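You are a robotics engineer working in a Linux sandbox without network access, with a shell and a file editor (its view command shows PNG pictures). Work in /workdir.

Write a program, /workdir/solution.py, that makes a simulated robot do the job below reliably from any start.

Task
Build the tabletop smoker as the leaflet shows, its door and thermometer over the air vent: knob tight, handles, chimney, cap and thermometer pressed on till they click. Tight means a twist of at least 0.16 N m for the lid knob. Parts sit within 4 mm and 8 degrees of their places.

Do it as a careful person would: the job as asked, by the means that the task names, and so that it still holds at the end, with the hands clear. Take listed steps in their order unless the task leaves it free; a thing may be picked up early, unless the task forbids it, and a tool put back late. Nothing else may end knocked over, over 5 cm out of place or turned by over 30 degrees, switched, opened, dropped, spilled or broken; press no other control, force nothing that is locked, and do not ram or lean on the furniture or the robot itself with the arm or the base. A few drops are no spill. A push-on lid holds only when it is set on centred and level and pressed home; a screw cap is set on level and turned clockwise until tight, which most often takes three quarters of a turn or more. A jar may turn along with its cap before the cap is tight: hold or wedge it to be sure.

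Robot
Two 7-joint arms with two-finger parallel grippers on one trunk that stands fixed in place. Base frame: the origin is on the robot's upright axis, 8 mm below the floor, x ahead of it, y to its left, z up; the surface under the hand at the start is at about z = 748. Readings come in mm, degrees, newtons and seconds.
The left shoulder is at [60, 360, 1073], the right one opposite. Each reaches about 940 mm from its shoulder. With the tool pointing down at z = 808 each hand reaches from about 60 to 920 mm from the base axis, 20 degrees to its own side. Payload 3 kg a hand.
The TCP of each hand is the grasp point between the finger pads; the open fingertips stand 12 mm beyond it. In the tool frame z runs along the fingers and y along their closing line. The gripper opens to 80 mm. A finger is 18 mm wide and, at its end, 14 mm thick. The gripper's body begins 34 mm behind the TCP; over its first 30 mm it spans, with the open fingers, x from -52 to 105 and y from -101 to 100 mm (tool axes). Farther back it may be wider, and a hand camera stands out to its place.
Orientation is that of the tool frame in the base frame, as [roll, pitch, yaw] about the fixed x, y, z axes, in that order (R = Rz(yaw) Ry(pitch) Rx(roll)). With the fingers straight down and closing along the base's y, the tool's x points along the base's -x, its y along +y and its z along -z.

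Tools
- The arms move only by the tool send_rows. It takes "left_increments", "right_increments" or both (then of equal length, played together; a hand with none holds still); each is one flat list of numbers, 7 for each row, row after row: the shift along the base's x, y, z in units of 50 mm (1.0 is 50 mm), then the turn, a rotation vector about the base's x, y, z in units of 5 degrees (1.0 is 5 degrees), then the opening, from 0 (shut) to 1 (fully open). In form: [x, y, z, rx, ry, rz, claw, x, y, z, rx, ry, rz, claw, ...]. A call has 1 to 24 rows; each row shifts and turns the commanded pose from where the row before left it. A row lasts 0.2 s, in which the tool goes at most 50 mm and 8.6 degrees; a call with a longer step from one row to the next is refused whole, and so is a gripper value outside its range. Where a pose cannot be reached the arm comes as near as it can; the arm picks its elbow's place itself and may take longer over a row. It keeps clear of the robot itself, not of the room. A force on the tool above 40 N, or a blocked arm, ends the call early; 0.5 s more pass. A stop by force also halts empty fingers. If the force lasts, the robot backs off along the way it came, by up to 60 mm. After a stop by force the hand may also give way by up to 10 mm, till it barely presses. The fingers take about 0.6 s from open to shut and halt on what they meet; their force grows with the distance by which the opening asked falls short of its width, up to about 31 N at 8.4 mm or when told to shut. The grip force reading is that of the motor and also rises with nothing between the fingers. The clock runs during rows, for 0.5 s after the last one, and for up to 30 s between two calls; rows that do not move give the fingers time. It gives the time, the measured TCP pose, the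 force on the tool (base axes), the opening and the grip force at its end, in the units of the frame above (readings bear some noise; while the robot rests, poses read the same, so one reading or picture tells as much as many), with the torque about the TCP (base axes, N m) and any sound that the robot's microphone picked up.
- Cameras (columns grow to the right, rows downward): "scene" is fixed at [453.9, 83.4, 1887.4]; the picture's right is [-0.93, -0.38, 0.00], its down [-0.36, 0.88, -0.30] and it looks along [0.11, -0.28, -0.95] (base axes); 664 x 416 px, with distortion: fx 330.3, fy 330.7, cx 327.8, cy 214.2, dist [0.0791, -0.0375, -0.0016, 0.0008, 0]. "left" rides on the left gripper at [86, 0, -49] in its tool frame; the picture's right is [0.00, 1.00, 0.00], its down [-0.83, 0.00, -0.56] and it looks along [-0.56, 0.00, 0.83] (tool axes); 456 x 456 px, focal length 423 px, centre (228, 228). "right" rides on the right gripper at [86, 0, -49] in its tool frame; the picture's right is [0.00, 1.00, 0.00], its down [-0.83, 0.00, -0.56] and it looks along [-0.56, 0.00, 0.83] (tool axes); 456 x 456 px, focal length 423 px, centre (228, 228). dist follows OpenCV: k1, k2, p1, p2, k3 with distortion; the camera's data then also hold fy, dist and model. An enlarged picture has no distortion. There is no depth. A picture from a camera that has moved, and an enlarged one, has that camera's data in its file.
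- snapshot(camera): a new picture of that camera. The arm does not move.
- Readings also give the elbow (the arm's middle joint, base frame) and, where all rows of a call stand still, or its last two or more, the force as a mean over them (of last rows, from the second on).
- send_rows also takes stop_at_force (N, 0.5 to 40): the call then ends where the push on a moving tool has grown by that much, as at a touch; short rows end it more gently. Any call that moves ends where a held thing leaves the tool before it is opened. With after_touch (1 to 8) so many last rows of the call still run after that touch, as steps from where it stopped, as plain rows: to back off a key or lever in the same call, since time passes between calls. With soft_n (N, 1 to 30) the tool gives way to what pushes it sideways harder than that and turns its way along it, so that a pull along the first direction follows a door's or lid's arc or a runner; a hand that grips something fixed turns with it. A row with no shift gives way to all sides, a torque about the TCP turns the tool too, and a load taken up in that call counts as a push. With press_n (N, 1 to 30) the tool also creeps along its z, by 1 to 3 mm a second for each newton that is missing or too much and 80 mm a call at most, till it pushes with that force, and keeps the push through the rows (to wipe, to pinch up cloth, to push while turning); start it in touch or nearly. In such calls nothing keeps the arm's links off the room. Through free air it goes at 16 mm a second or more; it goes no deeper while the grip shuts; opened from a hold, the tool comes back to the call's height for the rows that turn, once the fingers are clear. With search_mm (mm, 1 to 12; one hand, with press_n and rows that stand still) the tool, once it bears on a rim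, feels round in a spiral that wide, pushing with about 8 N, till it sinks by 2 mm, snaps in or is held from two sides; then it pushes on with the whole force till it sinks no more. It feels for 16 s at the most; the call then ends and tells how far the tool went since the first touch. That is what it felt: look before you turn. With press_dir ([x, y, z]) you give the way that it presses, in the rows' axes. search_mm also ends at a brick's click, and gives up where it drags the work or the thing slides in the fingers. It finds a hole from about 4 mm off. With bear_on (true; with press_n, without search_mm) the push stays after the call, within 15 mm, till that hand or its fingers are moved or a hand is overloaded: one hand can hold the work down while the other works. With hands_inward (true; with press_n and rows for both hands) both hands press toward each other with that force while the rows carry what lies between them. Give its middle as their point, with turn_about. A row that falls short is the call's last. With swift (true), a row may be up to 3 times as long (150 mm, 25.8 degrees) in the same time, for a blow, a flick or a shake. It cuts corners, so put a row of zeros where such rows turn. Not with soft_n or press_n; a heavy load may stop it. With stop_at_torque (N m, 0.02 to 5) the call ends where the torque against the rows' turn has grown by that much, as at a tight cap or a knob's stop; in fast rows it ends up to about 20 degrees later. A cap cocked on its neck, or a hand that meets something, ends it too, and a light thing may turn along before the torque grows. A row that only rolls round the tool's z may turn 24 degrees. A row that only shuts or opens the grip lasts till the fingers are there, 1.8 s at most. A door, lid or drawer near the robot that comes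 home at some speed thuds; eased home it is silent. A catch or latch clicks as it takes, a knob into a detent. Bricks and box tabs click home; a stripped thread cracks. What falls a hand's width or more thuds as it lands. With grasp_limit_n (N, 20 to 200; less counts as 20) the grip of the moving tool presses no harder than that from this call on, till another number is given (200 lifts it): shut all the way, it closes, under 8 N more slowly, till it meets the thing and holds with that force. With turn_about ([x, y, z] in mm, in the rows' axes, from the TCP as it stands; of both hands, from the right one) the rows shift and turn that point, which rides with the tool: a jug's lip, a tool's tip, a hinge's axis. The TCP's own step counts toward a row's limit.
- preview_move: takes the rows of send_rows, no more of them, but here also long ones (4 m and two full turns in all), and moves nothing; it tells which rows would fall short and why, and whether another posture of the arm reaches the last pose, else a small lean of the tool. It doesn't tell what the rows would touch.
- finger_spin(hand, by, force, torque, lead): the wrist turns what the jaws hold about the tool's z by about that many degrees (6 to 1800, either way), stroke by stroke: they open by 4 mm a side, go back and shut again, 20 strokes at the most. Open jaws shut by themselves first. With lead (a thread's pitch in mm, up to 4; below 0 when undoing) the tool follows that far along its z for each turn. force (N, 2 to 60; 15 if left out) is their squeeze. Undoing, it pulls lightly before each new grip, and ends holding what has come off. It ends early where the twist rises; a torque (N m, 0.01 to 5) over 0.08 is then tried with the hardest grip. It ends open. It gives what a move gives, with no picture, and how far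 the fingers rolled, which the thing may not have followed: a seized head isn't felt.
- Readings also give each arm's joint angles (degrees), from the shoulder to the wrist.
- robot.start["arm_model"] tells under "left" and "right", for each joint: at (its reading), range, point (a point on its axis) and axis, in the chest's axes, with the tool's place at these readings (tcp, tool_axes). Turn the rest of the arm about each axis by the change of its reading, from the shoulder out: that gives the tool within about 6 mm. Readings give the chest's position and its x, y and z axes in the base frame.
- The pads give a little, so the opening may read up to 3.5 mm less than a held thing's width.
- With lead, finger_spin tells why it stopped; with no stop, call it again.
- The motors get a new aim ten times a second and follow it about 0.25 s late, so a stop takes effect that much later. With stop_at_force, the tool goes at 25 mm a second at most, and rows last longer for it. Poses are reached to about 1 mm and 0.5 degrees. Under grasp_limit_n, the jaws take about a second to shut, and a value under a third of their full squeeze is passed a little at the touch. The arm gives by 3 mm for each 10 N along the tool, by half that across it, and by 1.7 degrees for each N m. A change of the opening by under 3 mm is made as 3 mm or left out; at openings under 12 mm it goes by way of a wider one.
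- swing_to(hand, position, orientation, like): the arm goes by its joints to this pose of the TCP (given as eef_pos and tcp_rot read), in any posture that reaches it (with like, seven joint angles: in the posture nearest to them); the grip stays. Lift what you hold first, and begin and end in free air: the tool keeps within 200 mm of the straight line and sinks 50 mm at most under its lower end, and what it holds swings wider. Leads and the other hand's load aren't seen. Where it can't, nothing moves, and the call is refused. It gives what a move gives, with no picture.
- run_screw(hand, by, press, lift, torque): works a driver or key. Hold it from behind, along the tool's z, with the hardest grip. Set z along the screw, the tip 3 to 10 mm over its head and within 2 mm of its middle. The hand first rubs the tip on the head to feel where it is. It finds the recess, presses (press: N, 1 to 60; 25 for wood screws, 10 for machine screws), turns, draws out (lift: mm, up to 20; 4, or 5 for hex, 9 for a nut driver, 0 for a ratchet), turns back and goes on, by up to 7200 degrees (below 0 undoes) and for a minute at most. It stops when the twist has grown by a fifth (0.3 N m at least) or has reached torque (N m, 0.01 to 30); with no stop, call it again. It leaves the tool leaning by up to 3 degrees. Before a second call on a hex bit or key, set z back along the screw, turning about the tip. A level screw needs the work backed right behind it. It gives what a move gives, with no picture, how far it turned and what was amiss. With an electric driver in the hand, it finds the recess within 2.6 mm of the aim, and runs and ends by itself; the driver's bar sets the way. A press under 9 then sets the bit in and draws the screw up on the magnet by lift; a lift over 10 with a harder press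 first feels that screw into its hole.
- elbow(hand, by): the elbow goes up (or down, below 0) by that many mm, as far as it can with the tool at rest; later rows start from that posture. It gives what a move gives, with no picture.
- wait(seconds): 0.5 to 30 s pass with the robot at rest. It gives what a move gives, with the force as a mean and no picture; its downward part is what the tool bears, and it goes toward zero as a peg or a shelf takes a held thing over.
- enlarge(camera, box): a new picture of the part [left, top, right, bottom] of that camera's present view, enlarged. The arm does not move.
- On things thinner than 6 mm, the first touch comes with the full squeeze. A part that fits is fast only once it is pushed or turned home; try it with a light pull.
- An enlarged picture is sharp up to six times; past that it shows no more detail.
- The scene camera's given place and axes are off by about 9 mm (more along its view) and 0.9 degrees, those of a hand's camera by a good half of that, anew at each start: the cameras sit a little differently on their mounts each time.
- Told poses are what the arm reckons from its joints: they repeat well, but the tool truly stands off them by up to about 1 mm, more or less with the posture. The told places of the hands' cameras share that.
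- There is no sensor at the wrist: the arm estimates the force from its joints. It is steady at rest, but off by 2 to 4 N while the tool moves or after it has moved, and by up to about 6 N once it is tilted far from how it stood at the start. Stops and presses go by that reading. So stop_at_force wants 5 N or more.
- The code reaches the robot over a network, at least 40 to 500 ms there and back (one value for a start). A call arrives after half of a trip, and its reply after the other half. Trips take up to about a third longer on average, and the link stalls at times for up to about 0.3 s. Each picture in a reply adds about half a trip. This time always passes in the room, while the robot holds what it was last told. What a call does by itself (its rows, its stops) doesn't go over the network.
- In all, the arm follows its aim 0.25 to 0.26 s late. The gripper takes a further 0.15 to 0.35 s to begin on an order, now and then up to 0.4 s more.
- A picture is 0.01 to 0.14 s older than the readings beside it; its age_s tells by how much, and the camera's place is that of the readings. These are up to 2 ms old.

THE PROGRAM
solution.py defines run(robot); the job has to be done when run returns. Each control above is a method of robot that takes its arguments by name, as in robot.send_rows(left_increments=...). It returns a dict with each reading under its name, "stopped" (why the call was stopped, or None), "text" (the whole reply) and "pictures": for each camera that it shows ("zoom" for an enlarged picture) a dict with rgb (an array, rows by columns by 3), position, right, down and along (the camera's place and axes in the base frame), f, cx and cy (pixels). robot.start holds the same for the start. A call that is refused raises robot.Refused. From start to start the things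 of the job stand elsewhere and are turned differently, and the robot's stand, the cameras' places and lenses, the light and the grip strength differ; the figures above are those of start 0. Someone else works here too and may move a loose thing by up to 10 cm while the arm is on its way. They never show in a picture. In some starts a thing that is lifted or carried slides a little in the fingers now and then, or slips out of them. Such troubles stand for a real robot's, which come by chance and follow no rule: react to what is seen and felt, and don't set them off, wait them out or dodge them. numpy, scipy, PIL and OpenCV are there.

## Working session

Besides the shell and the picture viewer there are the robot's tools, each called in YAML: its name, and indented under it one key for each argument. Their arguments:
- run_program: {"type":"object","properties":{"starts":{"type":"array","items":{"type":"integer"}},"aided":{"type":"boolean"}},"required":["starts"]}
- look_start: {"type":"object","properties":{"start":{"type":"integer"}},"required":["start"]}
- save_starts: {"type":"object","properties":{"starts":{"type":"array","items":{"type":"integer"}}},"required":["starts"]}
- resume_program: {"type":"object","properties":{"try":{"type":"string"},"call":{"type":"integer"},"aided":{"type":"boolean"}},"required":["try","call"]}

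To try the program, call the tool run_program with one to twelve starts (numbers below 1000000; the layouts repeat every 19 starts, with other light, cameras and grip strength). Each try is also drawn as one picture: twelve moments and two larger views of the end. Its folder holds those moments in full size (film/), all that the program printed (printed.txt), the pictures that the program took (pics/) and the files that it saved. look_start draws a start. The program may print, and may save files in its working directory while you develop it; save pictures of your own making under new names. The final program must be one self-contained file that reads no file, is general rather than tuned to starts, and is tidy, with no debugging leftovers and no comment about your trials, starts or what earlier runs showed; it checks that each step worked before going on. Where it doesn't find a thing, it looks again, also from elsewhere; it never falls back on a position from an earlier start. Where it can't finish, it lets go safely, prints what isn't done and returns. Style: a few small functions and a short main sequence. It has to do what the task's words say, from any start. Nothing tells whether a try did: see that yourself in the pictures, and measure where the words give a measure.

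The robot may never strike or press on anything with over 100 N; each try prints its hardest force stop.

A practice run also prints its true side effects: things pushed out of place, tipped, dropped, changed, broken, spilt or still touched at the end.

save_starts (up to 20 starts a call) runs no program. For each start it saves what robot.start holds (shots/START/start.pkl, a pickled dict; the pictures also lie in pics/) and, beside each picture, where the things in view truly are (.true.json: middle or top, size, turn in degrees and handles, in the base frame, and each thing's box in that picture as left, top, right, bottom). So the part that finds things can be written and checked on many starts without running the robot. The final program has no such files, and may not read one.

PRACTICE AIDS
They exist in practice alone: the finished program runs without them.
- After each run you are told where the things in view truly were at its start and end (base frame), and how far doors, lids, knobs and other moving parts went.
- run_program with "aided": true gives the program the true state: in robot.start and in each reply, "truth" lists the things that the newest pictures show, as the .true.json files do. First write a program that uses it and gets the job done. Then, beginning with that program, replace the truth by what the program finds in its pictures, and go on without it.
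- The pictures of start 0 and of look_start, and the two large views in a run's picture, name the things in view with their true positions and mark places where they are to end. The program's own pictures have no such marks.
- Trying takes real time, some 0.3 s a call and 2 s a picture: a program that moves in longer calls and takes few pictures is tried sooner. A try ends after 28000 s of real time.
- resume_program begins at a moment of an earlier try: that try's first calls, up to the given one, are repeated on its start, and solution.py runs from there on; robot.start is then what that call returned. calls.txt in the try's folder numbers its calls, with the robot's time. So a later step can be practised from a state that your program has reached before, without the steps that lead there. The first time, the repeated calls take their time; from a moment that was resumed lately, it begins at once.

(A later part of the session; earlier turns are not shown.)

View /workdir/pics/a.png

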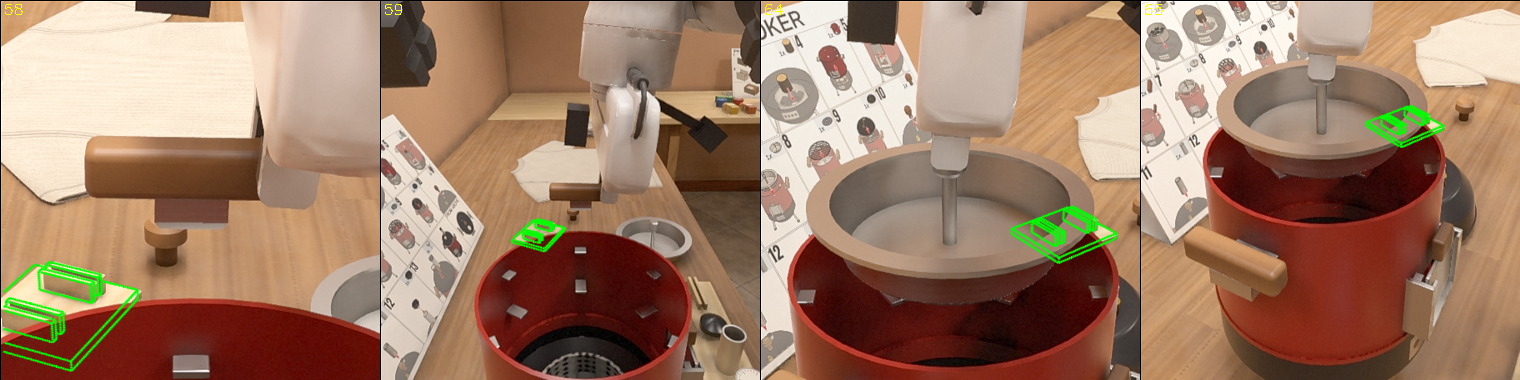

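```bash
cd /workdir && ls && wc -l src/*.py
```

```text
ba.py
br.py
cal.pkl
cal0.pkl
dd.py
dev.py
devpatch.py
drops.pkl
e1.py
e2.py
ed.py
ff.py
fk.py
hl.py
kn.sh
lay.py
lu.py
lu2.py
m0.pkl
m1.py
mk.py
mkinj.py
mont.py
mv.py
pd.py
pics
pl.py
ref.pkl
rep.sh
runs
rv.py
sd.out
sd.py
seg.sh
sf.py
sh.py
shots
solution.py
src
src_020
src_022
src_024
src_025
src_026
src_027
src_030
ss.py
st.py
stands.py
start0
sv.py
t1.py
t10.py
t11.py
t12.py
t2.py
t3.py
t4.out
t4.py
t5.py
t6.py
t7.py
t8.py
t9.py
tk.py
tri.py
tune.py
vt.py
w0.pkl
x_drop.py
x_inj.py
x_skip.py
x_sq.py
  219 src/a_geometry.py
   76 src/b_shapes.py
  327 src/c_vision.py
  177 src/d_arm.py
   91 src/e_parts.py
  343 src/f_bench.py
  323 src/g_steps.py
 1556 total
```

```bash
cd /workdir && cat mk.py && cat rep.sh && cat seg.sh
```

```text
"""mk.py [final] [last=PART] [from=RUN:PART]  -> solution.py"""
import glob,sys,pickle,numpy as np
A=dict((a.split('=')+[1])[:2] for a in sys.argv[1:])
s=''.join(open(f).read() for f in sorted(glob.glob('/workdir/src/*.py')))
if 'final' not in A:
    st=None
    if 'from' in A:
        r,p=A['from'].split(':'); st=pickle.load(open(f'runs/{r}/dev.pkl','rb'))['states'][p]; print('resume at call',st['call'])
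        st=dict(st,part=p,table=float(st['table']),things={k:(n,P.tolist()) for k,(n,P) in st['things'].items()},lens=[(m.tolist(),e.tolist()) for m,e in st['lens']])
    s+=f"\nSTATE={st!r}\nLAST={A.get('last')!r}\n"+open('devpatch.py').read()+(open(A['extra']).read() if 'extra' in A else '')
compile(s,'solution.py','exec'); open('/workdir/solution.py','w').write(s); print(len(s.split('\n')),'lines')
#!/bin/bash
# rep.sh RUN : brief report
for d in runs/$1*; do echo "## ${d#runs/} $(grep -o 'END.*' $d/out.txt) probes: $(awk '/== /{if(n>1)printf "%s=%d ",p,n; p=$3$4; sub("real","",p); n=0} /feel insert/{n++} END{if(n>1)printf "%s=%d",p,n}' $d/out.txt)"
grep -E "PRINT|CRASH|Error|EVENT" $d/out.txt | grep -v -E "heard: snap$|torque grew|twist|EVENT.*left the tool" | sed 's/the [a-z]* hand was stopped.*left the tool.*/SLIP/; s/stops so far.*//; s/Not done.*//' | grep -v -E "EVENT [^ ]* (stopped in row [0-9]+ *)?$" | cut -c1-${2:-200} | head -${3:-12}; done
#!/bin/bash
# seg.sh RUN_start PART [regex] [maxbytes]
awk -v p="== $2" '/ == /{on=index($0,p)>0} on' runs/$1/out.txt | grep -E "${3:-.}" | grep -v EVENT | sed "s/{'stop_at_force': 6}//; s/Tz [-0-9.]* //; s/  */ /g; s/-0\. /0 /g; s/\. / /g; s/\[ /[/g" | cut -c1-170 | head -c ${4:-4000}
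```

```bash
cd /workdir && cat src/a_geometry.py src/b_shapes.py
```

```text
"""Builds the tabletop smoker.

Every part is a wire model that is fitted to the edges in the hand cameras' pictures. The same
models give the clearances for grasps and paths. Units are mm, degrees and newtons. A part's frame
has its origin in the middle of its foot, x from its front to its back and z up.
"""
import collections
import contextlib
import copy
import functools
import itertools
from dataclasses import dataclass, replace
from typing import Callable

import cv2
import numpy as np
from numpy.linalg import inv, norm
from scipy.optimize import least_squares
from scipy.spatial.distance import cdist
from scipy.spatial.transform import Rotation


class Trouble(Exception):
    """A step did not work out; 'about' names the thing whose place is in doubt."""

    def __init__(self, text, about=None):
        super().__init__(text)
        self.about = about


# ---------------------------------------------------------------- frames and solids

def frame(x=0, y=0, z=0, roll=0, pitch=0, yaw=0):
    pose = np.eye(4)
    pose[:3, :3] = Rotation.from_euler("xyz", [roll, pitch, yaw], degrees=True).as_matrix()
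    pose[:3, 3] = x, y, z
    return pose


def apply(pose, points):
    return points @ pose[:3, :3].T + pose[:3, 3]


def about(centre, motion):
    """A motion that is given in another frame, in the base frame."""
    return centre @ motion @ inv(centre)


def turn_of(pose):
    return Rotation.from_matrix(pose[:3, :3]).as_rotvec(degrees=True)


def yaw_of(pose):
    return np.degrees(np.arctan2(pose[1, 0] - pose[0, 1], pose[0, 0] + pose[1, 1]))


def levelled(pose):
    """The pose, if it lies, rolled about its z till its x is level."""
    return pose @ frame(yaw=np.degrees(np.arctan2(-pose[2, 0], pose[2, 1])) * (abs(pose[2, 2]) < 0.9))


def wrap(angle, period=360):
    return (angle + period / 2) % period - period / 2


def line(start, end, spacing):
    """Rows of a point and the direction of the edge there."""
    span = np.subtract(end, start)
    count = max(1, round(norm(span) / spacing))
    points = start + np.outer((np.arange(count) + 0.5) / count, span)
    return np.c_[points, np.tile(span / norm(span), (count, 1))]


def circle(radius, z, spacing):
    angle = np.linspace(0, 2 * np.pi, max(4, round(2 * np.pi * radius / spacing)), endpoint=False)
    cos, sin = np.cos(angle), np.sin(angle)
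    return np.c_[radius * cos, radius * sin, z + 0 * cos, -sin, cos, 0 * cos]


class Box:
    """A block between two bounds on each axis; a single number means as far to either side."""

    def __init__(self, *bounds, at=np.eye(4), drawn=True):
        self.low, self.high = np.transpose([(-b, b) if np.isscalar(b) else b for b in bounds]) * 1.0
        self.at, self.back, self.drawn = at, inv(at), drawn

    def edges(self, spacing, eye=None):
        corners = np.array(list(itertools.product(*zip(self.low, self.high))))
        return np.vstack([line(a, b, spacing) for a, b in itertools.combinations(corners, 2)
                          if (a != b).sum() == 1])

    def distance(self, points):
        beyond = np.maximum(self.low - points, points - self.high)
        return norm(np.maximum(beyond, 0), axis=1) + np.minimum(beyond.max(1), 0)

    def hides(self, points, eye):
        bounds = np.array([self.low + SKIN, self.high - SKIN])[:, None]
        along = (bounds - points) / (eye - points + 1e-9)
        return np.maximum(along.min(0).max(1), 0) < np.minimum(along.max(0).min(1), 1)


class Tube:
    """A cone's frustum between two (radius, z) rims, hollow if its wall is thin."""

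    def __init__(self, low, high, wall=np.inf, at=np.eye(4), drawn=True):
        self.rims, self.wall = np.array([low, high], float), wall
        self.slope = (high[0] - low[0]) / (high[1] - low[1])
        self.at, self.back, self.drawn = at, inv(at), drawn

    def outside(self, points):
        radius = np.interp(points[..., 2], self.rims[:, 1], self.rims[:, 0])
        return np.hypot(points[..., 0], points[..., 1]) - radius

    def edges(self, spacing, eye=None):
        """The rims and, seen from an eye, the two outlines."""
        found = [circle(r - w, z, spacing) for r, z in self.rims for w in (0, self.wall) if r > w]
        if eye is not None:
            cosine = (self.rims[0, 0] + self.slope * (eye[2] - self.rims[0, 1])) / norm(eye[:2])
            for side in (-1, 1) if abs(cosine) < 1 else ():
                angle = np.arctan2(eye[1], eye[0]) + side * np.arccos(cosine)
                ends = [(r * np.cos(angle), r * np.sin(angle), z) for r, z in self.rims]
                found.append(line(*ends, spacing))
        return np.vstack(found)

    def distance(self, points):
        out = self.outside(points)
        across = np.maximum(out, -self.wall - out) / np.hypot(1, self.slope)
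        along = np.maximum(self.rims[0, 1] - points[:, 2], points[:, 2] - self.rims[1, 1])
        return np.hypot(across.clip(0), along.clip(0)) + np.minimum(np.maximum(across, along), 0)

    def hides(self, points, eye):
        ray = eye - points + 1e-9
        ends = (self.rims[:, 1:] + [[SKIN], [-SKIN]] - points[:, 2]) / ray[:, 2]
        first, last = np.sort(ends, axis=0).clip(0, 1)
        speed = (ray[:, :2] ** 2).sum(1)
        nearest = -(points[:, :2] * ray[:, :2]).sum(1) / speed
        miss = norm(points[:, :2] + nearest[:, None] * ray[:, :2], axis=1)
        flare = self.slope * ray[:, 2]
        deepest = nearest + flare * miss / np.sqrt(speed * np.maximum(speed - flare ** 2, 1e-9))
        out = self.outside(points + np.array([first, last, deepest.clip(first, last)])[..., None] * ray)
        return (first < last) & (out.min(0) < -SKIN) & (out.max(0) > SKIN - self.wall)


SKIN = 0.05  # an edge on a solid's surface is not hidden by so thin a layer of it


def lathe(*profile, **options):
    return [Tube(low, high, **options) for low, high in zip(profile, profile[1:]) if high[1] > low[1]]


class Shape:
    """Solids that make up a rigid thing."""

    def __init__(self, *solids):
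        self.solids = solids
        self.wire = np.vstack([apply(s.at, s.edges(4)[:, :3]) for s in solids])
        self.bounds = Box(*zip(self.wire.min(0), self.wire.max(0)))
        self.middle = (self.bounds.low + self.bounds.high) / 2
        self.radius = norm(self.wire - self.middle, axis=1).max()

    @functools.cache
    def drawing(self, marks):
        """The same shape, drawn by the marks that tell its turn or else by its round rest."""
        solids = self.solids_at(np.eye(4))
        for solid in solids:
            solid.drawn &= marks == (isinstance(solid, Box) or norm(solid.at[:2, 2:] * [100, 1]) > 5)
        return Shape(*solids)

    def solids_at(self, pose):
        solids = [copy.copy(solid) for solid in self.solids]
        for solid in solids:
            solid.at, solid.back = pose @ solid.at, inv(pose @ solid.at)
        return solids


@dataclass(eq=False)
class Body:
    """A shape somewhere in the base frame."""
    shape: Shape
    pose: np.ndarray

    @property
    def middle(self):
        return apply(self.pose, self.shape.middle)

    @property
    def wire(self):
        return apply(self.pose, self.shape.wire)

    def edges(self, spacing, eye):
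        found = []
        for solid in (s for s in self.shape.solids if s.drawn):
            pose = self.pose @ solid.at
            edges = solid.edges(spacing, apply(inv(pose), eye))
            found.append(np.c_[apply(pose, edges[:, :3]), edges[:, 3:] @ pose[:3, :3].T])
        return np.vstack(found)

    def hides(self, points, eye):
        points, eye = apply(inv(self.pose), points), apply(inv(self.pose), eye)
        hidden = self.shape.bounds.hides(points, eye)
        if hidden.any():
            hidden[hidden] = np.any([s.hides(apply(s.back, points[hidden]), apply(s.back, eye))
                                     for s in self.shape.solids], axis=0)
        return hidden

    def distance(self, other, limit):
        """How near the other body's edges come to this one, if nearer than the limit."""
        points = apply(inv(self.pose) @ other.pose, other.shape.wire)
        points = points[self.shape.bounds.distance(points) < limit]
        if not len(points):
            return limit
        return min(s.distance(apply(s.back, points)).min() for s in self.shape.solids)


def clearance(movers, obstacles, limit):
    for a, b in itertools.product(movers, obstacles):
        if norm(a.middle - b.middle) < a.shape.radius + b.shape.radius + limit:
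            limit = min(limit, a.distance(b, limit), b.distance(a, limit))
    return limit


# ---------------------------------------------------------------- the parts' shapes

@functools.cache
def around(*angles):
    return np.array([frame(yaw=angle) for angle in angles])


def front_patch(radius, angle, low, high):
    """The outline of a plate or window that reaches so far to either side of a round wall's front."""
    skin = (-radius - 0.1, -radius)
    return ([Box(skin, 0.1, (low, high), at=at) for at in around(-angle, angle)]
            + [Box(skin, radius * np.radians(angle) / 3, (z, z + 0.1), at=at)
               for at in around(-angle / 1.5, 0, angle / 1.5) for z in (low, high)])


BOWL = Shape(
    Tube((64, 37), (66, 40), drawn=False), *lathe((66, 40), (90, 65), (90, 100), wall=3),
    Tube((55, 40), (55, 48), wall=3),
    *(Tube((4, 0), (4, 0.3), at=at @ frame(-91, 0, 81, pitch=-90)) for at in around(-10.8, -3.6, 3.6, 10.8)),
    *front_patch(91, 15.7, 68, 93),
    *(Tube((4, 8), (4, 50), at=at @ frame(92, pitch=-18)) for at in around(0, 120, 240)))
BASKET = Shape(
    Tube((49.3, 0), (50, 41.7), wall=3), Tube((47, 0), (47, 22), wall=26, drawn=False),
    Tube((47, 0), (47, 3), drawn=False))
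CHUNK = Shape(Tube((18.3, 0), (18.3, 36)))
BARREL = Shape(
    Tube((90, 12), (90, 132), wall=3), Tube((85.5, 0), (85.5, 18), wall=3), *front_patch(86.6, 14.6, 33.5, 63.5),
    *(Box(x, sorted((side * y, side * 34.4)), (22.4, 70.3)) for side in (1, -1)
      for x, y in (((-102.6, -86), 31.2), ((-102.6, -100.6), 25))),
    Box((-102.6, -86), 34.4, (22.4, 24)),
    *(Box(15.9, y, (94.5, 105.8), at=at) for at in around(0, 180) for y in ((89, 110.5), (115.6, 119))),
    *(Box((inner, 87), 6, (z - 3, z), at=at) for at in around(*range(30, 360, 60)) for inner, z in ((78, 112), (68, 67))))
DOOR = Shape(Box(1.3, 29.8, (0, 50)), Box(3.9, 11.7, (50, 67.5)))
HANDLE = Shape(Box(12.3, 2.1, (0, 13)), Box(34, 7.2, (14, 30)))
PAN = Shape(
    Tube((57, 0), (57, 3)), Tube((59, 3), (65, 29), wall=2, drawn=False), Tube((75, 30), (75, 31), wall=12),
    *lathe((4, 3), (4, 50), (9, 50), (9, 63)))
GRATE = Shape(
    Tube((83.6, 0.9), (83.6, 2.1), wall=2.4), Box(2, 17, (3, 26)),
    *(Tube((1.2, -half), (1.2, half), at=frame(x, 0, 1.5, roll=90))
      for x in 13.7 * np.arange(-5, 6) for half in [np.sqrt(81 ** 2 - x ** 2)]))
LID = Shape(
    *lathe((85.5, 0), (85.5, 8), (91, 8), (91, 11), (90, 11), (86, 35), (68, 56), (3, 56), (3, 70)),
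    Tube((10.5, 56), (10.5, 68), wall=2, at=frame(45)), Tube((9, 56), (9, 60), at=frame(45), drawn=False),
    Tube((7.7, 56), (7.7, 68), wall=3, at=frame(-46)), Tube((6, 56), (6, 60), at=frame(-46), drawn=False))
KNOB = Shape(*lathe((8, 0), (8, 15.5), (11, 15.5), (15, 20), (15, 30.5), (11, 34)))
CHIMNEY = Shape(Tube((14, 0), (14, 60), wall=1.9))
CAP = Shape(*lathe((9, 0), (11, 10.5), (19, 10.5), (19, 19.5), (1, 28.5)))
THERMOMETER = Shape(*lathe((0.8, 0), (1.8, 3), (1.8, 41.9), (18, 41.9), (18, 52)))
STAND = Shape(
    Box(34.8, 124.6, (0, 10)), Box(15, (90, 120), (10, 46.5)), Tube((10, 10), (10, 22), at=frame(y=45)),
    *(Box(x, (-120, -56), (10, 24)) for x in ((-7, -2.3), (2.3, 7))))
REST = Shape(
    Box(40, 45, (0, 7)), *(Box(19.7, y, (7, 21), at=at) for y in ((18, 22.3), (27.7, 32)) for at in around(0, 180)))
TABLE = Shape(Box((0, 1200), 1100, (-60, -0.5), drawn=False))


@functools.cache
def finger_shape(opening):
    """Both fingers in the tool's frame: pads, their carriers and the links to the gripper's body."""
    solids = []
    for at in (np.diag([1, side, 1, 1]) @ frame(y=opening / 2) for side in (1, -1)):
        solids += [Box((8.8, 9), y, (-6, 9.6), at=at) for y in ((0, 9.4), (9.4, 14.3))]
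        solids += [Box(8.9, (0, 14.3), (-6, 12), at=at, drawn=False),
                   Box(8.9, (-6, 0), (-20, 0), at=at @ frame(0, 14.3, -6, roll=34), drawn=False),
                   Box(11, (12, 26), (-34, -23), at=at, drawn=False)]
    return Shape(*solids)


WRIST = Shape(
    Box(15, 102, (-50, -34)), Box(23, 102, (-100, -50)), Box((-52, -33), 16, (-82, -43)),
    Box(12, 12, (-36, 0), at=frame(86, 0, -49, pitch=-34)), Box((20, 85), 6, (-100, -60)), Tube((50, -260), (50, -100)),
    Box(75, 75, (-150, -115)))
FOREARM = Shape(Tube((70, -150), (70, 300), at=frame(pitch=-90)))
```

```bash
cd /workdir && cat src/c_vision.py
```

```text
# ---------------------------------------------------------------- seeing

def camera_pose(picture):
    pose = frame(*picture["position"])
    pose[:3, :3] = Rotation.from_matrix(np.transpose([picture[k] for k in ("right", "down", "along")])).as_matrix()
    return pose


class Shot:
    """A hand camera's picture, kept as its edges."""

    def __init__(self, picture, lens, opening):
        self.lens, self.focal = lens, picture["f"]
        self.centre = np.array([picture["cx"], picture["cy"]]) - 0.5
        self.told = camera_pose(picture)
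        self.fingers = Body(finger_shape(round(opening, 1)), self.told @ inv(lens.mount))
        self.blockers = [self.fingers]
        self.rgb = np.ascontiguousarray(picture["rgb"], np.uint8)
        self.size = np.array(self.rgb.shape[1::-1])
        smooth = cv2.GaussianBlur(np.float32(self.rgb), (0, 0), 0.8)
        light = np.sqrt(cv2.GaussianBlur(smooth, (0, 0), 6) + 10)
        dx, dy = cv2.Scharr(smooth, -1, 1, 0) / light, cv2.Scharr(smooth, -1, 0, 1) / light
        self.tensor = np.dstack([(dx * dx).sum(2), (dx * dy).sum(2), (dy * dy).sum(2)])
        self.tensor /= np.median(self.tensor[..., 0] + self.tensor[..., 2]) + 1e-6
        self.maps = {}

    @property
    def pose(self):
        return self.told @ self.lens.error

    def project(self, points):
        local = apply(inv(self.pose), points)
        return local[..., :2] / np.maximum(local[..., 2:], 1) * self.focal + self.centre

    def shows(self, pixels, margin=3):
        return ((pixels > margin) & (pixels < self.size - 1 - margin)).all(-1)

    def pixel_size(self, body):
        return norm(body.middle - self.pose[:3, 3]) / self.focal

    def closeness(self, body):
        """By how much a near body's edges may stray by more pixels than a far one's."""
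        return np.clip(0.6 / self.pixel_size(body), 1, 2)

    def outline(self, body, others=()):
        """The body's edge points in view, and their normals in the picture."""
        eye, pixel = self.pose[:3, 3], self.pixel_size(body)
        if not self.shows(self.project(body.middle), -1.5 * body.shape.radius / pixel):
            return np.zeros((0, 3)), np.zeros((0, 2))
        edges = body.edges(max(3 * pixel, body.shape.radius / 50), eye)
        edges = edges[self.shows(self.project(edges[:, :3]))]
        for blocker in {body, *self.blockers, *others}:
            edges = edges[~blocker.hides(edges[:, :3], eye)]
        pixels = self.project(edges[:, :3])
        along = self.project(edges[:, :3] + 0.1 * edges[:, 3:]) - pixels
        normals = along[:, ::-1] * [1, -1] / (norm(along, axis=1, keepdims=True) + 1e-9)
        apart = np.unique(np.round(pixels / 1.5) @ [1, 4096], return_index=True)[1]
        return edges[apart, :3], normals[apart]

    def nearest_edges(self, points, normals, reach):
        """Where the picture has an edge across each normal, within so many pixels, and how clear it is."""
        steps = np.arange(-reach - 1, reach + 1.1, 0.5)
        pixels = self.project(points)
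        probes = np.float32(pixels[:, None] + steps[:, None] * normals[:, None])
        slope, clear = edge_strength(cv2.remap(self.tensor, probes, None, cv2.INTER_CUBIC), normals[:, None])
        before, here, after = slope[:, :-2], slope[:, 1:-1], slope[:, 2:]
        clear = clear[:, 1:-1] * ((here >= before) & (here > after))
        offset = steps[1:-1] + 0.25 * (after - before) / np.maximum(2 * here - before - after, 1e-6)
        best = np.arange(len(points)), (clear * np.exp(-(steps[1:-1] / reach) ** 2)).argmax(1)
        return pixels + offset[best].clip(-reach - 1, reach + 1)[:, None] * normals, clear[best]

    def edge_maps(self, blur):
        """For 12 directions: by how many per cent better than its surroundings a pixel fits an edge near by."""
        if blur not in self.maps:
            disc = cv2.getStructuringElement(cv2.MORPH_ELLIPSE, (2 * blur + 1,) * 2)
            maps = []
            for angle in np.arange(12) * np.pi / 12:
                near = cv2.dilate(edge_strength(self.tensor, np.float32([np.cos(angle), np.sin(angle)]))[1], disc)
                maps.append(cv2.GaussianBlur(near, (0, 0), 0.3 + blur / 2) - cv2.blur(near, (41, 41)))
            self.maps[blur] = np.pad(np.int8(np.multiply(maps, 100)), ((0, 0), (1, 1), (1, 1)))
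        return self.maps[blur]


def edge_strength(tensor, normal):
    """The slope across an edge with this normal, and from 0 to 1 how clearly there is one."""
    x, y = normal[..., 0], normal[..., 1]
    across = tensor[..., 0] * x * x + 2 * tensor[..., 1] * x * y + tensor[..., 2] * y * y
    along = tensor[..., 0] + tensor[..., 2] - across
    clear = (across - 4 * along).clip(0)
    return np.sqrt(across.clip(0)), clear / (clear + 6)


@dataclass
class Lens:
    """A camera's told place on its tool, and how it truly sits off that."""
    mount: np.ndarray
    error: np.ndarray


def motions(amounts):
    """Frames from rows of x, y, z, roll, pitch and yaw."""
    frames = np.tile(np.eye(4), (len(amounts), 1, 1))
    frames[:, :3, :3] = Rotation.from_euler("xyz", amounts[:, 3:], degrees=True).as_matrix()
    frames[:, :3, 3] = amounts[:, :3]
    return frames


@functools.cache
def grid(step, *spans):
    """Shifts that fill a box about zero."""
    axes = [step * np.arange(-(span // step), span // step + 1) for span in (*spans, 0, 0, 0, 0)[:6]]
    return motions(np.stack(np.meshgrid(*axes), -1).reshape(-1, 6))


def scores(body, shots, moves, others, blur, count):
    """How well so many of the body's edge points fit the shots after each of some small moves."""
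    total, seen = np.zeros(len(moves)), count / 3
    for shot in shots:
        points, normals = shot.outline(body, others)
        some = np.random.default_rng(0).permutation(len(points))[:count]
        if len(some):
            direction = np.round(np.arctan2(normals[some, 1], normals[some, 0]) * 12 / np.pi).astype(int) % 12
            to_camera = np.float32(np.tensordot(inv(shot.pose)[:3], moves, (1, 1)))
            x, y, z = to_camera @ np.float32([*points[some].T, np.ones(len(some))])
            column, row = (np.int32(v * shot.focal / z + middle + 1.5).clip(0, size + 1)
                           for v, middle, size in zip((x, y), np.float32(shot.centre), shot.size))
            total += shot.edge_maps(round(blur * shot.closeness(body)))[direction, row, column].sum(1) / 100
            seen += len(some)
    return total / seen


def scan(body, shots, moves, others=(), blur=1, count=150):
    """The best score after one of the moves, and the body there."""
    marks = scores(body, shots, moves, others, blur, count)
    return marks.max(), Body(body.shape, moves[marks.argmax()] @ body.pose)


def ranked(scored):
    return sorted(scored, key=lambda entry: -entry[0])


def score(body, shots, others=(), count=300):
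    return scan(body, shots, np.eye(4)[None], others, count=count)[0]


def turned_to_fit(body, shots, others, span=180):
    """The round body, turned about its axis to where the most of its marks fit."""
    marks = body.shape.drawing(True)
    angle = max(range(-span, span + 1, 2), key=lambda yaw: score(
        Body(marks, body.pose @ frame(yaw=yaw)), shots, others, count=30000) - min(abs(yaw), 10) / 30000)
    return Body(body.shape, body.pose @ frame(yaw=angle))


def brownness(body, shots, others):
    """The share of the picture in and around the body that is about as brown as the table."""
    brown = [False]
    for shot, scale in itertools.product(shots, (0.7, 1.7)):
        pixels = shot.project(body.middle + scale * (shot.outline(body, others)[0] - body.middle))
        column, row = np.int32(pixels[shot.shows(pixels)]).T
        red, _, blue = shot.rgb[row, column].T + 5.0
        brown.extend(red > 1.35 * blue)
    return np.mean(brown)


def match(body, shots, slack, others, centre=None):
    """Tries poses within a few times the slack, ever closer around the best. Gives a score and the fitted body."""
    centre = frame(*body.middle) if centre is None else centre
    best, random = np.zeros((1, 6)), np.random.default_rng(0)
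    for spread, blur in ((3, 3), (1.5, 2), (1, 2), (0.6, 1), (0.3, 1)):
        trials = random.choice(best, 3000) + random.normal(size=(3000, 6)) * random.uniform(0, spread, (3000, 1))
        marks = scores(body, shots, about(centre, motions(trials * slack)), others, blur, 150)
        best = trials[np.argsort(STRAY * norm(trials, axis=1) - marks)[:60]]
    near, far = (Body(body.shape, about(centre, frame(*amounts * slack)) @ body.pose) for amounts in (0 * best[0], best[0]))
    for found in (near, far):
        fit(found, shots, slack, others, centre)
    return ranked([(score(near, shots, others), near), (score(far, shots, others) - STRAY * norm(best[0]), far)])[0]


def shortlist(scored, count):
    """The best bodies, no more than a quarter of them at one place."""
    kept = []
    for _, body in ranked(scored):
        if len(kept) < count and sum(norm(body.middle - other.middle) < 25 for other in kept) < count / 4:
            kept.append(body)
    return kept


def search(shape, poses, shots, slack, others):
    """Looks for the shape within 100 mm of each pose. Gives scores and bodies."""
    cells, rough = grid(68, 68, 68)[:, None] @ grid(4, 32, 32), []
    for pose in poses:
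        marks = scores(Body(shape, pose), shots, np.concatenate(cells), (), blur=3, count=90).reshape(len(cells), -1)
        rough += [(own.max(), Body(shape, cell[own.argmax()] @ pose)) for cell, own in zip(cells, marks)]
    finer = (scan(body, shots, grid(2, 14, 14), others, blur=2, count=90) for body in shortlist(rough, 80))
    return [match(body, shots, slack, others) for body in shortlist(finer, 12)]


# By how much the x, y, z, roll, pitch and yaw of a thing are expected to be off.
STANDING = [3, 3, 0.3, 0.1, 0.1, 8]
PUSHED = [3, 3, 0.3, 0.1, 0.1, 1]
LEANING = [3, 3, 1, 3, 3, 8]
COCKED = [1, 1, 0.3, 1, 1, 1]
FALLEN = [3, 3, 3, 6, 6, 6]
HELD = [2, 0.5, 2, 1, 3, 1]
SHIFTED = [1, 1, 1, 0.01, 0.01, 0.01]
STRAY = 0.006  # what a pose that is off by so much has to gain in score


def adjust(sightings, place, slack):
    """Finds the numbers for place() that lay each (shot, body, others) on the picture's edges.

    slack tells how far each number is expected to lie from zero.
    """
    def misses(trial):
        place(trial * slack)
        return np.concatenate([((shot.project(apply(body.pose, points)) - found) * normals).sum(1)
                               for shot, body, points, normals, found in matches])

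    amounts, unit = np.zeros(len(slack)), np.eye(len(slack))
    for reach in (4, 3, 2, 1.5):
        matches, weights = [], []
        for shot, body, others in sightings:
            points, normals = shot.outline(body, others)
            if len(points):
                pixels = reach * shot.closeness(body)
                found, clear = shot.nearest_edges(points, normals, pixels)
                matches.append((shot, body, apply(inv(body.pose), points), normals * 2 / pixels, found))
                weights.extend(clear * min(1, np.sqrt(200 / len(points))))
        if not matches:
            break
        miss, step = misses(amounts), 0 * amounts
        slopes = np.transpose([(misses(amounts + 1e-6 * way) - miss) / 1e-6 for way in unit])
        for _ in range(8):
            trusted = slopes.T * (weights / (1 + (miss + slopes @ step) ** 2)) ** 2
            step = -np.linalg.solve(trusted @ slopes + unit, trusted @ miss + amounts)
        amounts += step
        place(amounts * slack)
    return amounts * slack


def fit(body, shots, slack, others, centre=None):
    """Moves the body onto its edges, by shifts and turns in the centre's frame (by default upright at its foot)."""
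    pose, centre = body.pose, frame(*body.pose[:3, 3]) if centre is None else centre

    def place(amounts):
        body.pose = about(centre, frame(*amounts)) @ pose

    adjust([(shot, body, others) for shot in shots], place, slack)


def crossing(first, second, pixels):
    """Where the rays through paired pixels of two shots meet, and by how much they miss."""
    a, b = (np.c_[(p - shot.centre) / shot.focal, np.ones(len(p))] @ shot.pose[:3, :3].T
            for shot, p in zip((first, second), pixels))
    base, across = second.pose[:3, 3] - first.pose[:3, 3], np.cross(a, b)
    depth = (np.cross(base, b) * across).sum(1) / (across ** 2).sum(1)
    return first.pose[:3, 3] + depth[:, None] * a, across @ base / norm(across, axis=1)


def common_spots(shots, table):
    """Pairs of shots with the pixels of spots on or over the table that both show."""
    sift = cv2.SIFT_create(1500, contrastThreshold=0.01, enable_precise_upscale=True)
    spots, pairs = {}, []
    for shot in shots:
        grey = np.uint8(16 * np.sqrt(np.float32(cv2.cvtColor(shot.rgb, cv2.COLOR_RGB2GRAY))))
        keys, looks = sift.detectAndCompute(grey, None)
        if len(keys) > 1:
            spots[shot] = np.array([key.pt for key in keys]), np.sqrt(looks / looks.sum(1, keepdims=True))
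    for a, b in itertools.combinations(spots, 2):
        twins = np.array([(best.queryIdx, best.trainIdx)
                          for best, second in cv2.BFMatcher().knnMatch(spots[a][1], spots[b][1], k=2)
                          if best.distance < 0.75 * second.distance], int).reshape(-1, 2)
        pixels = np.array([spots[a][0][twins[:, 0]], spots[b][0][twins[:, 1]]])
        points, miss = crossing(a, b, pixels)
        good = (abs(miss) < 35) & (abs(points[:, 2] - table - 40) < 100)
        if good.sum() >= 6:
            pairs.append((a, b, pixels[:, good]))
    return pairs


def centre_on_fingers(shots):
    """Shifts the lens of these shots to the place from which the fingers look as they do."""
    shifts = []
    for shot in shots:
        seen = ranked(scan(shot.fingers, [shot], some, blur=2) for some in np.array_split(grid(0.8, 18, 18, 18), 30))[0][1]
        shifts.append((shot.fingers.middle - seen.middle) @ shot.pose[:3, :3])
    shots[0].lens.error = frame(*np.median(shifts, axis=0))


def align_lenses(shots, lenses, table):
    """Corrects the lenses till the shots agree with each other. Gives the table's height."""
    for lens in lenses:
        centre_on_fingers([shot for shot in shots if shot.lens is lens])
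    pairs, rough = common_spots(shots, table), [lens.error for lens in lenses]

    def misses(amounts):
        for lens, error, own in zip(lenses, rough, amounts.reshape(-1, 6)):
            lens.error = error @ frame(*own * LENS_SLACK)
        return np.concatenate([amounts] + [miss * min(1, np.sqrt(30 / len(miss)))
                                               for miss in (crossing(*pair)[1] for pair in pairs)])

    amounts = np.zeros(6 * len(lenses))
    for scale in (8, 2, 0.7):
        amounts = least_squares(misses, amounts, loss="cauchy", f_scale=scale).x
    misses(amounts)
    points, miss = (np.concatenate(part) for part in zip(*(crossing(*pair) for pair in pairs)))
    heights = points[(abs(miss) < 1.5) & (abs(points[:, 2] - table) < 35), 2]
    return heights[np.exp(-((heights - heights[:, None]) / 2) ** 2).sum(1).argmax()]


LENS_SLACK = np.array([0.7, 0.7, 0.7, 0.6, 0.6, 0.6])


def fit_lenses(shots, lenses, bodies, table):
    """Fits the lenses, the table's height and the bodies' places together. Gives the height."""
    errors, poses = [lens.error for lens in lenses], [body.pose for body in bodies]

    def place(amounts):
        for lens, error, own in zip(lenses, errors, amounts[1:13].reshape(-1, 6)):
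            lens.error = error @ frame(*own)
        for body, pose, (x, y, yaw) in zip(bodies, poses, amounts[13:].reshape(-1, 3)):
            body.pose = pose @ frame(x, y, amounts[0], yaw=yaw)

    sightings = [(shot, body, bodies) for shot in shots for body in (shot.fingers, *bodies)]
    return table + adjust(sightings, place, [5] + [2, 2, 2, 0.3, 0.3, 0.3] * 2 + [3, 3, 3] * len(bodies))[0]
```

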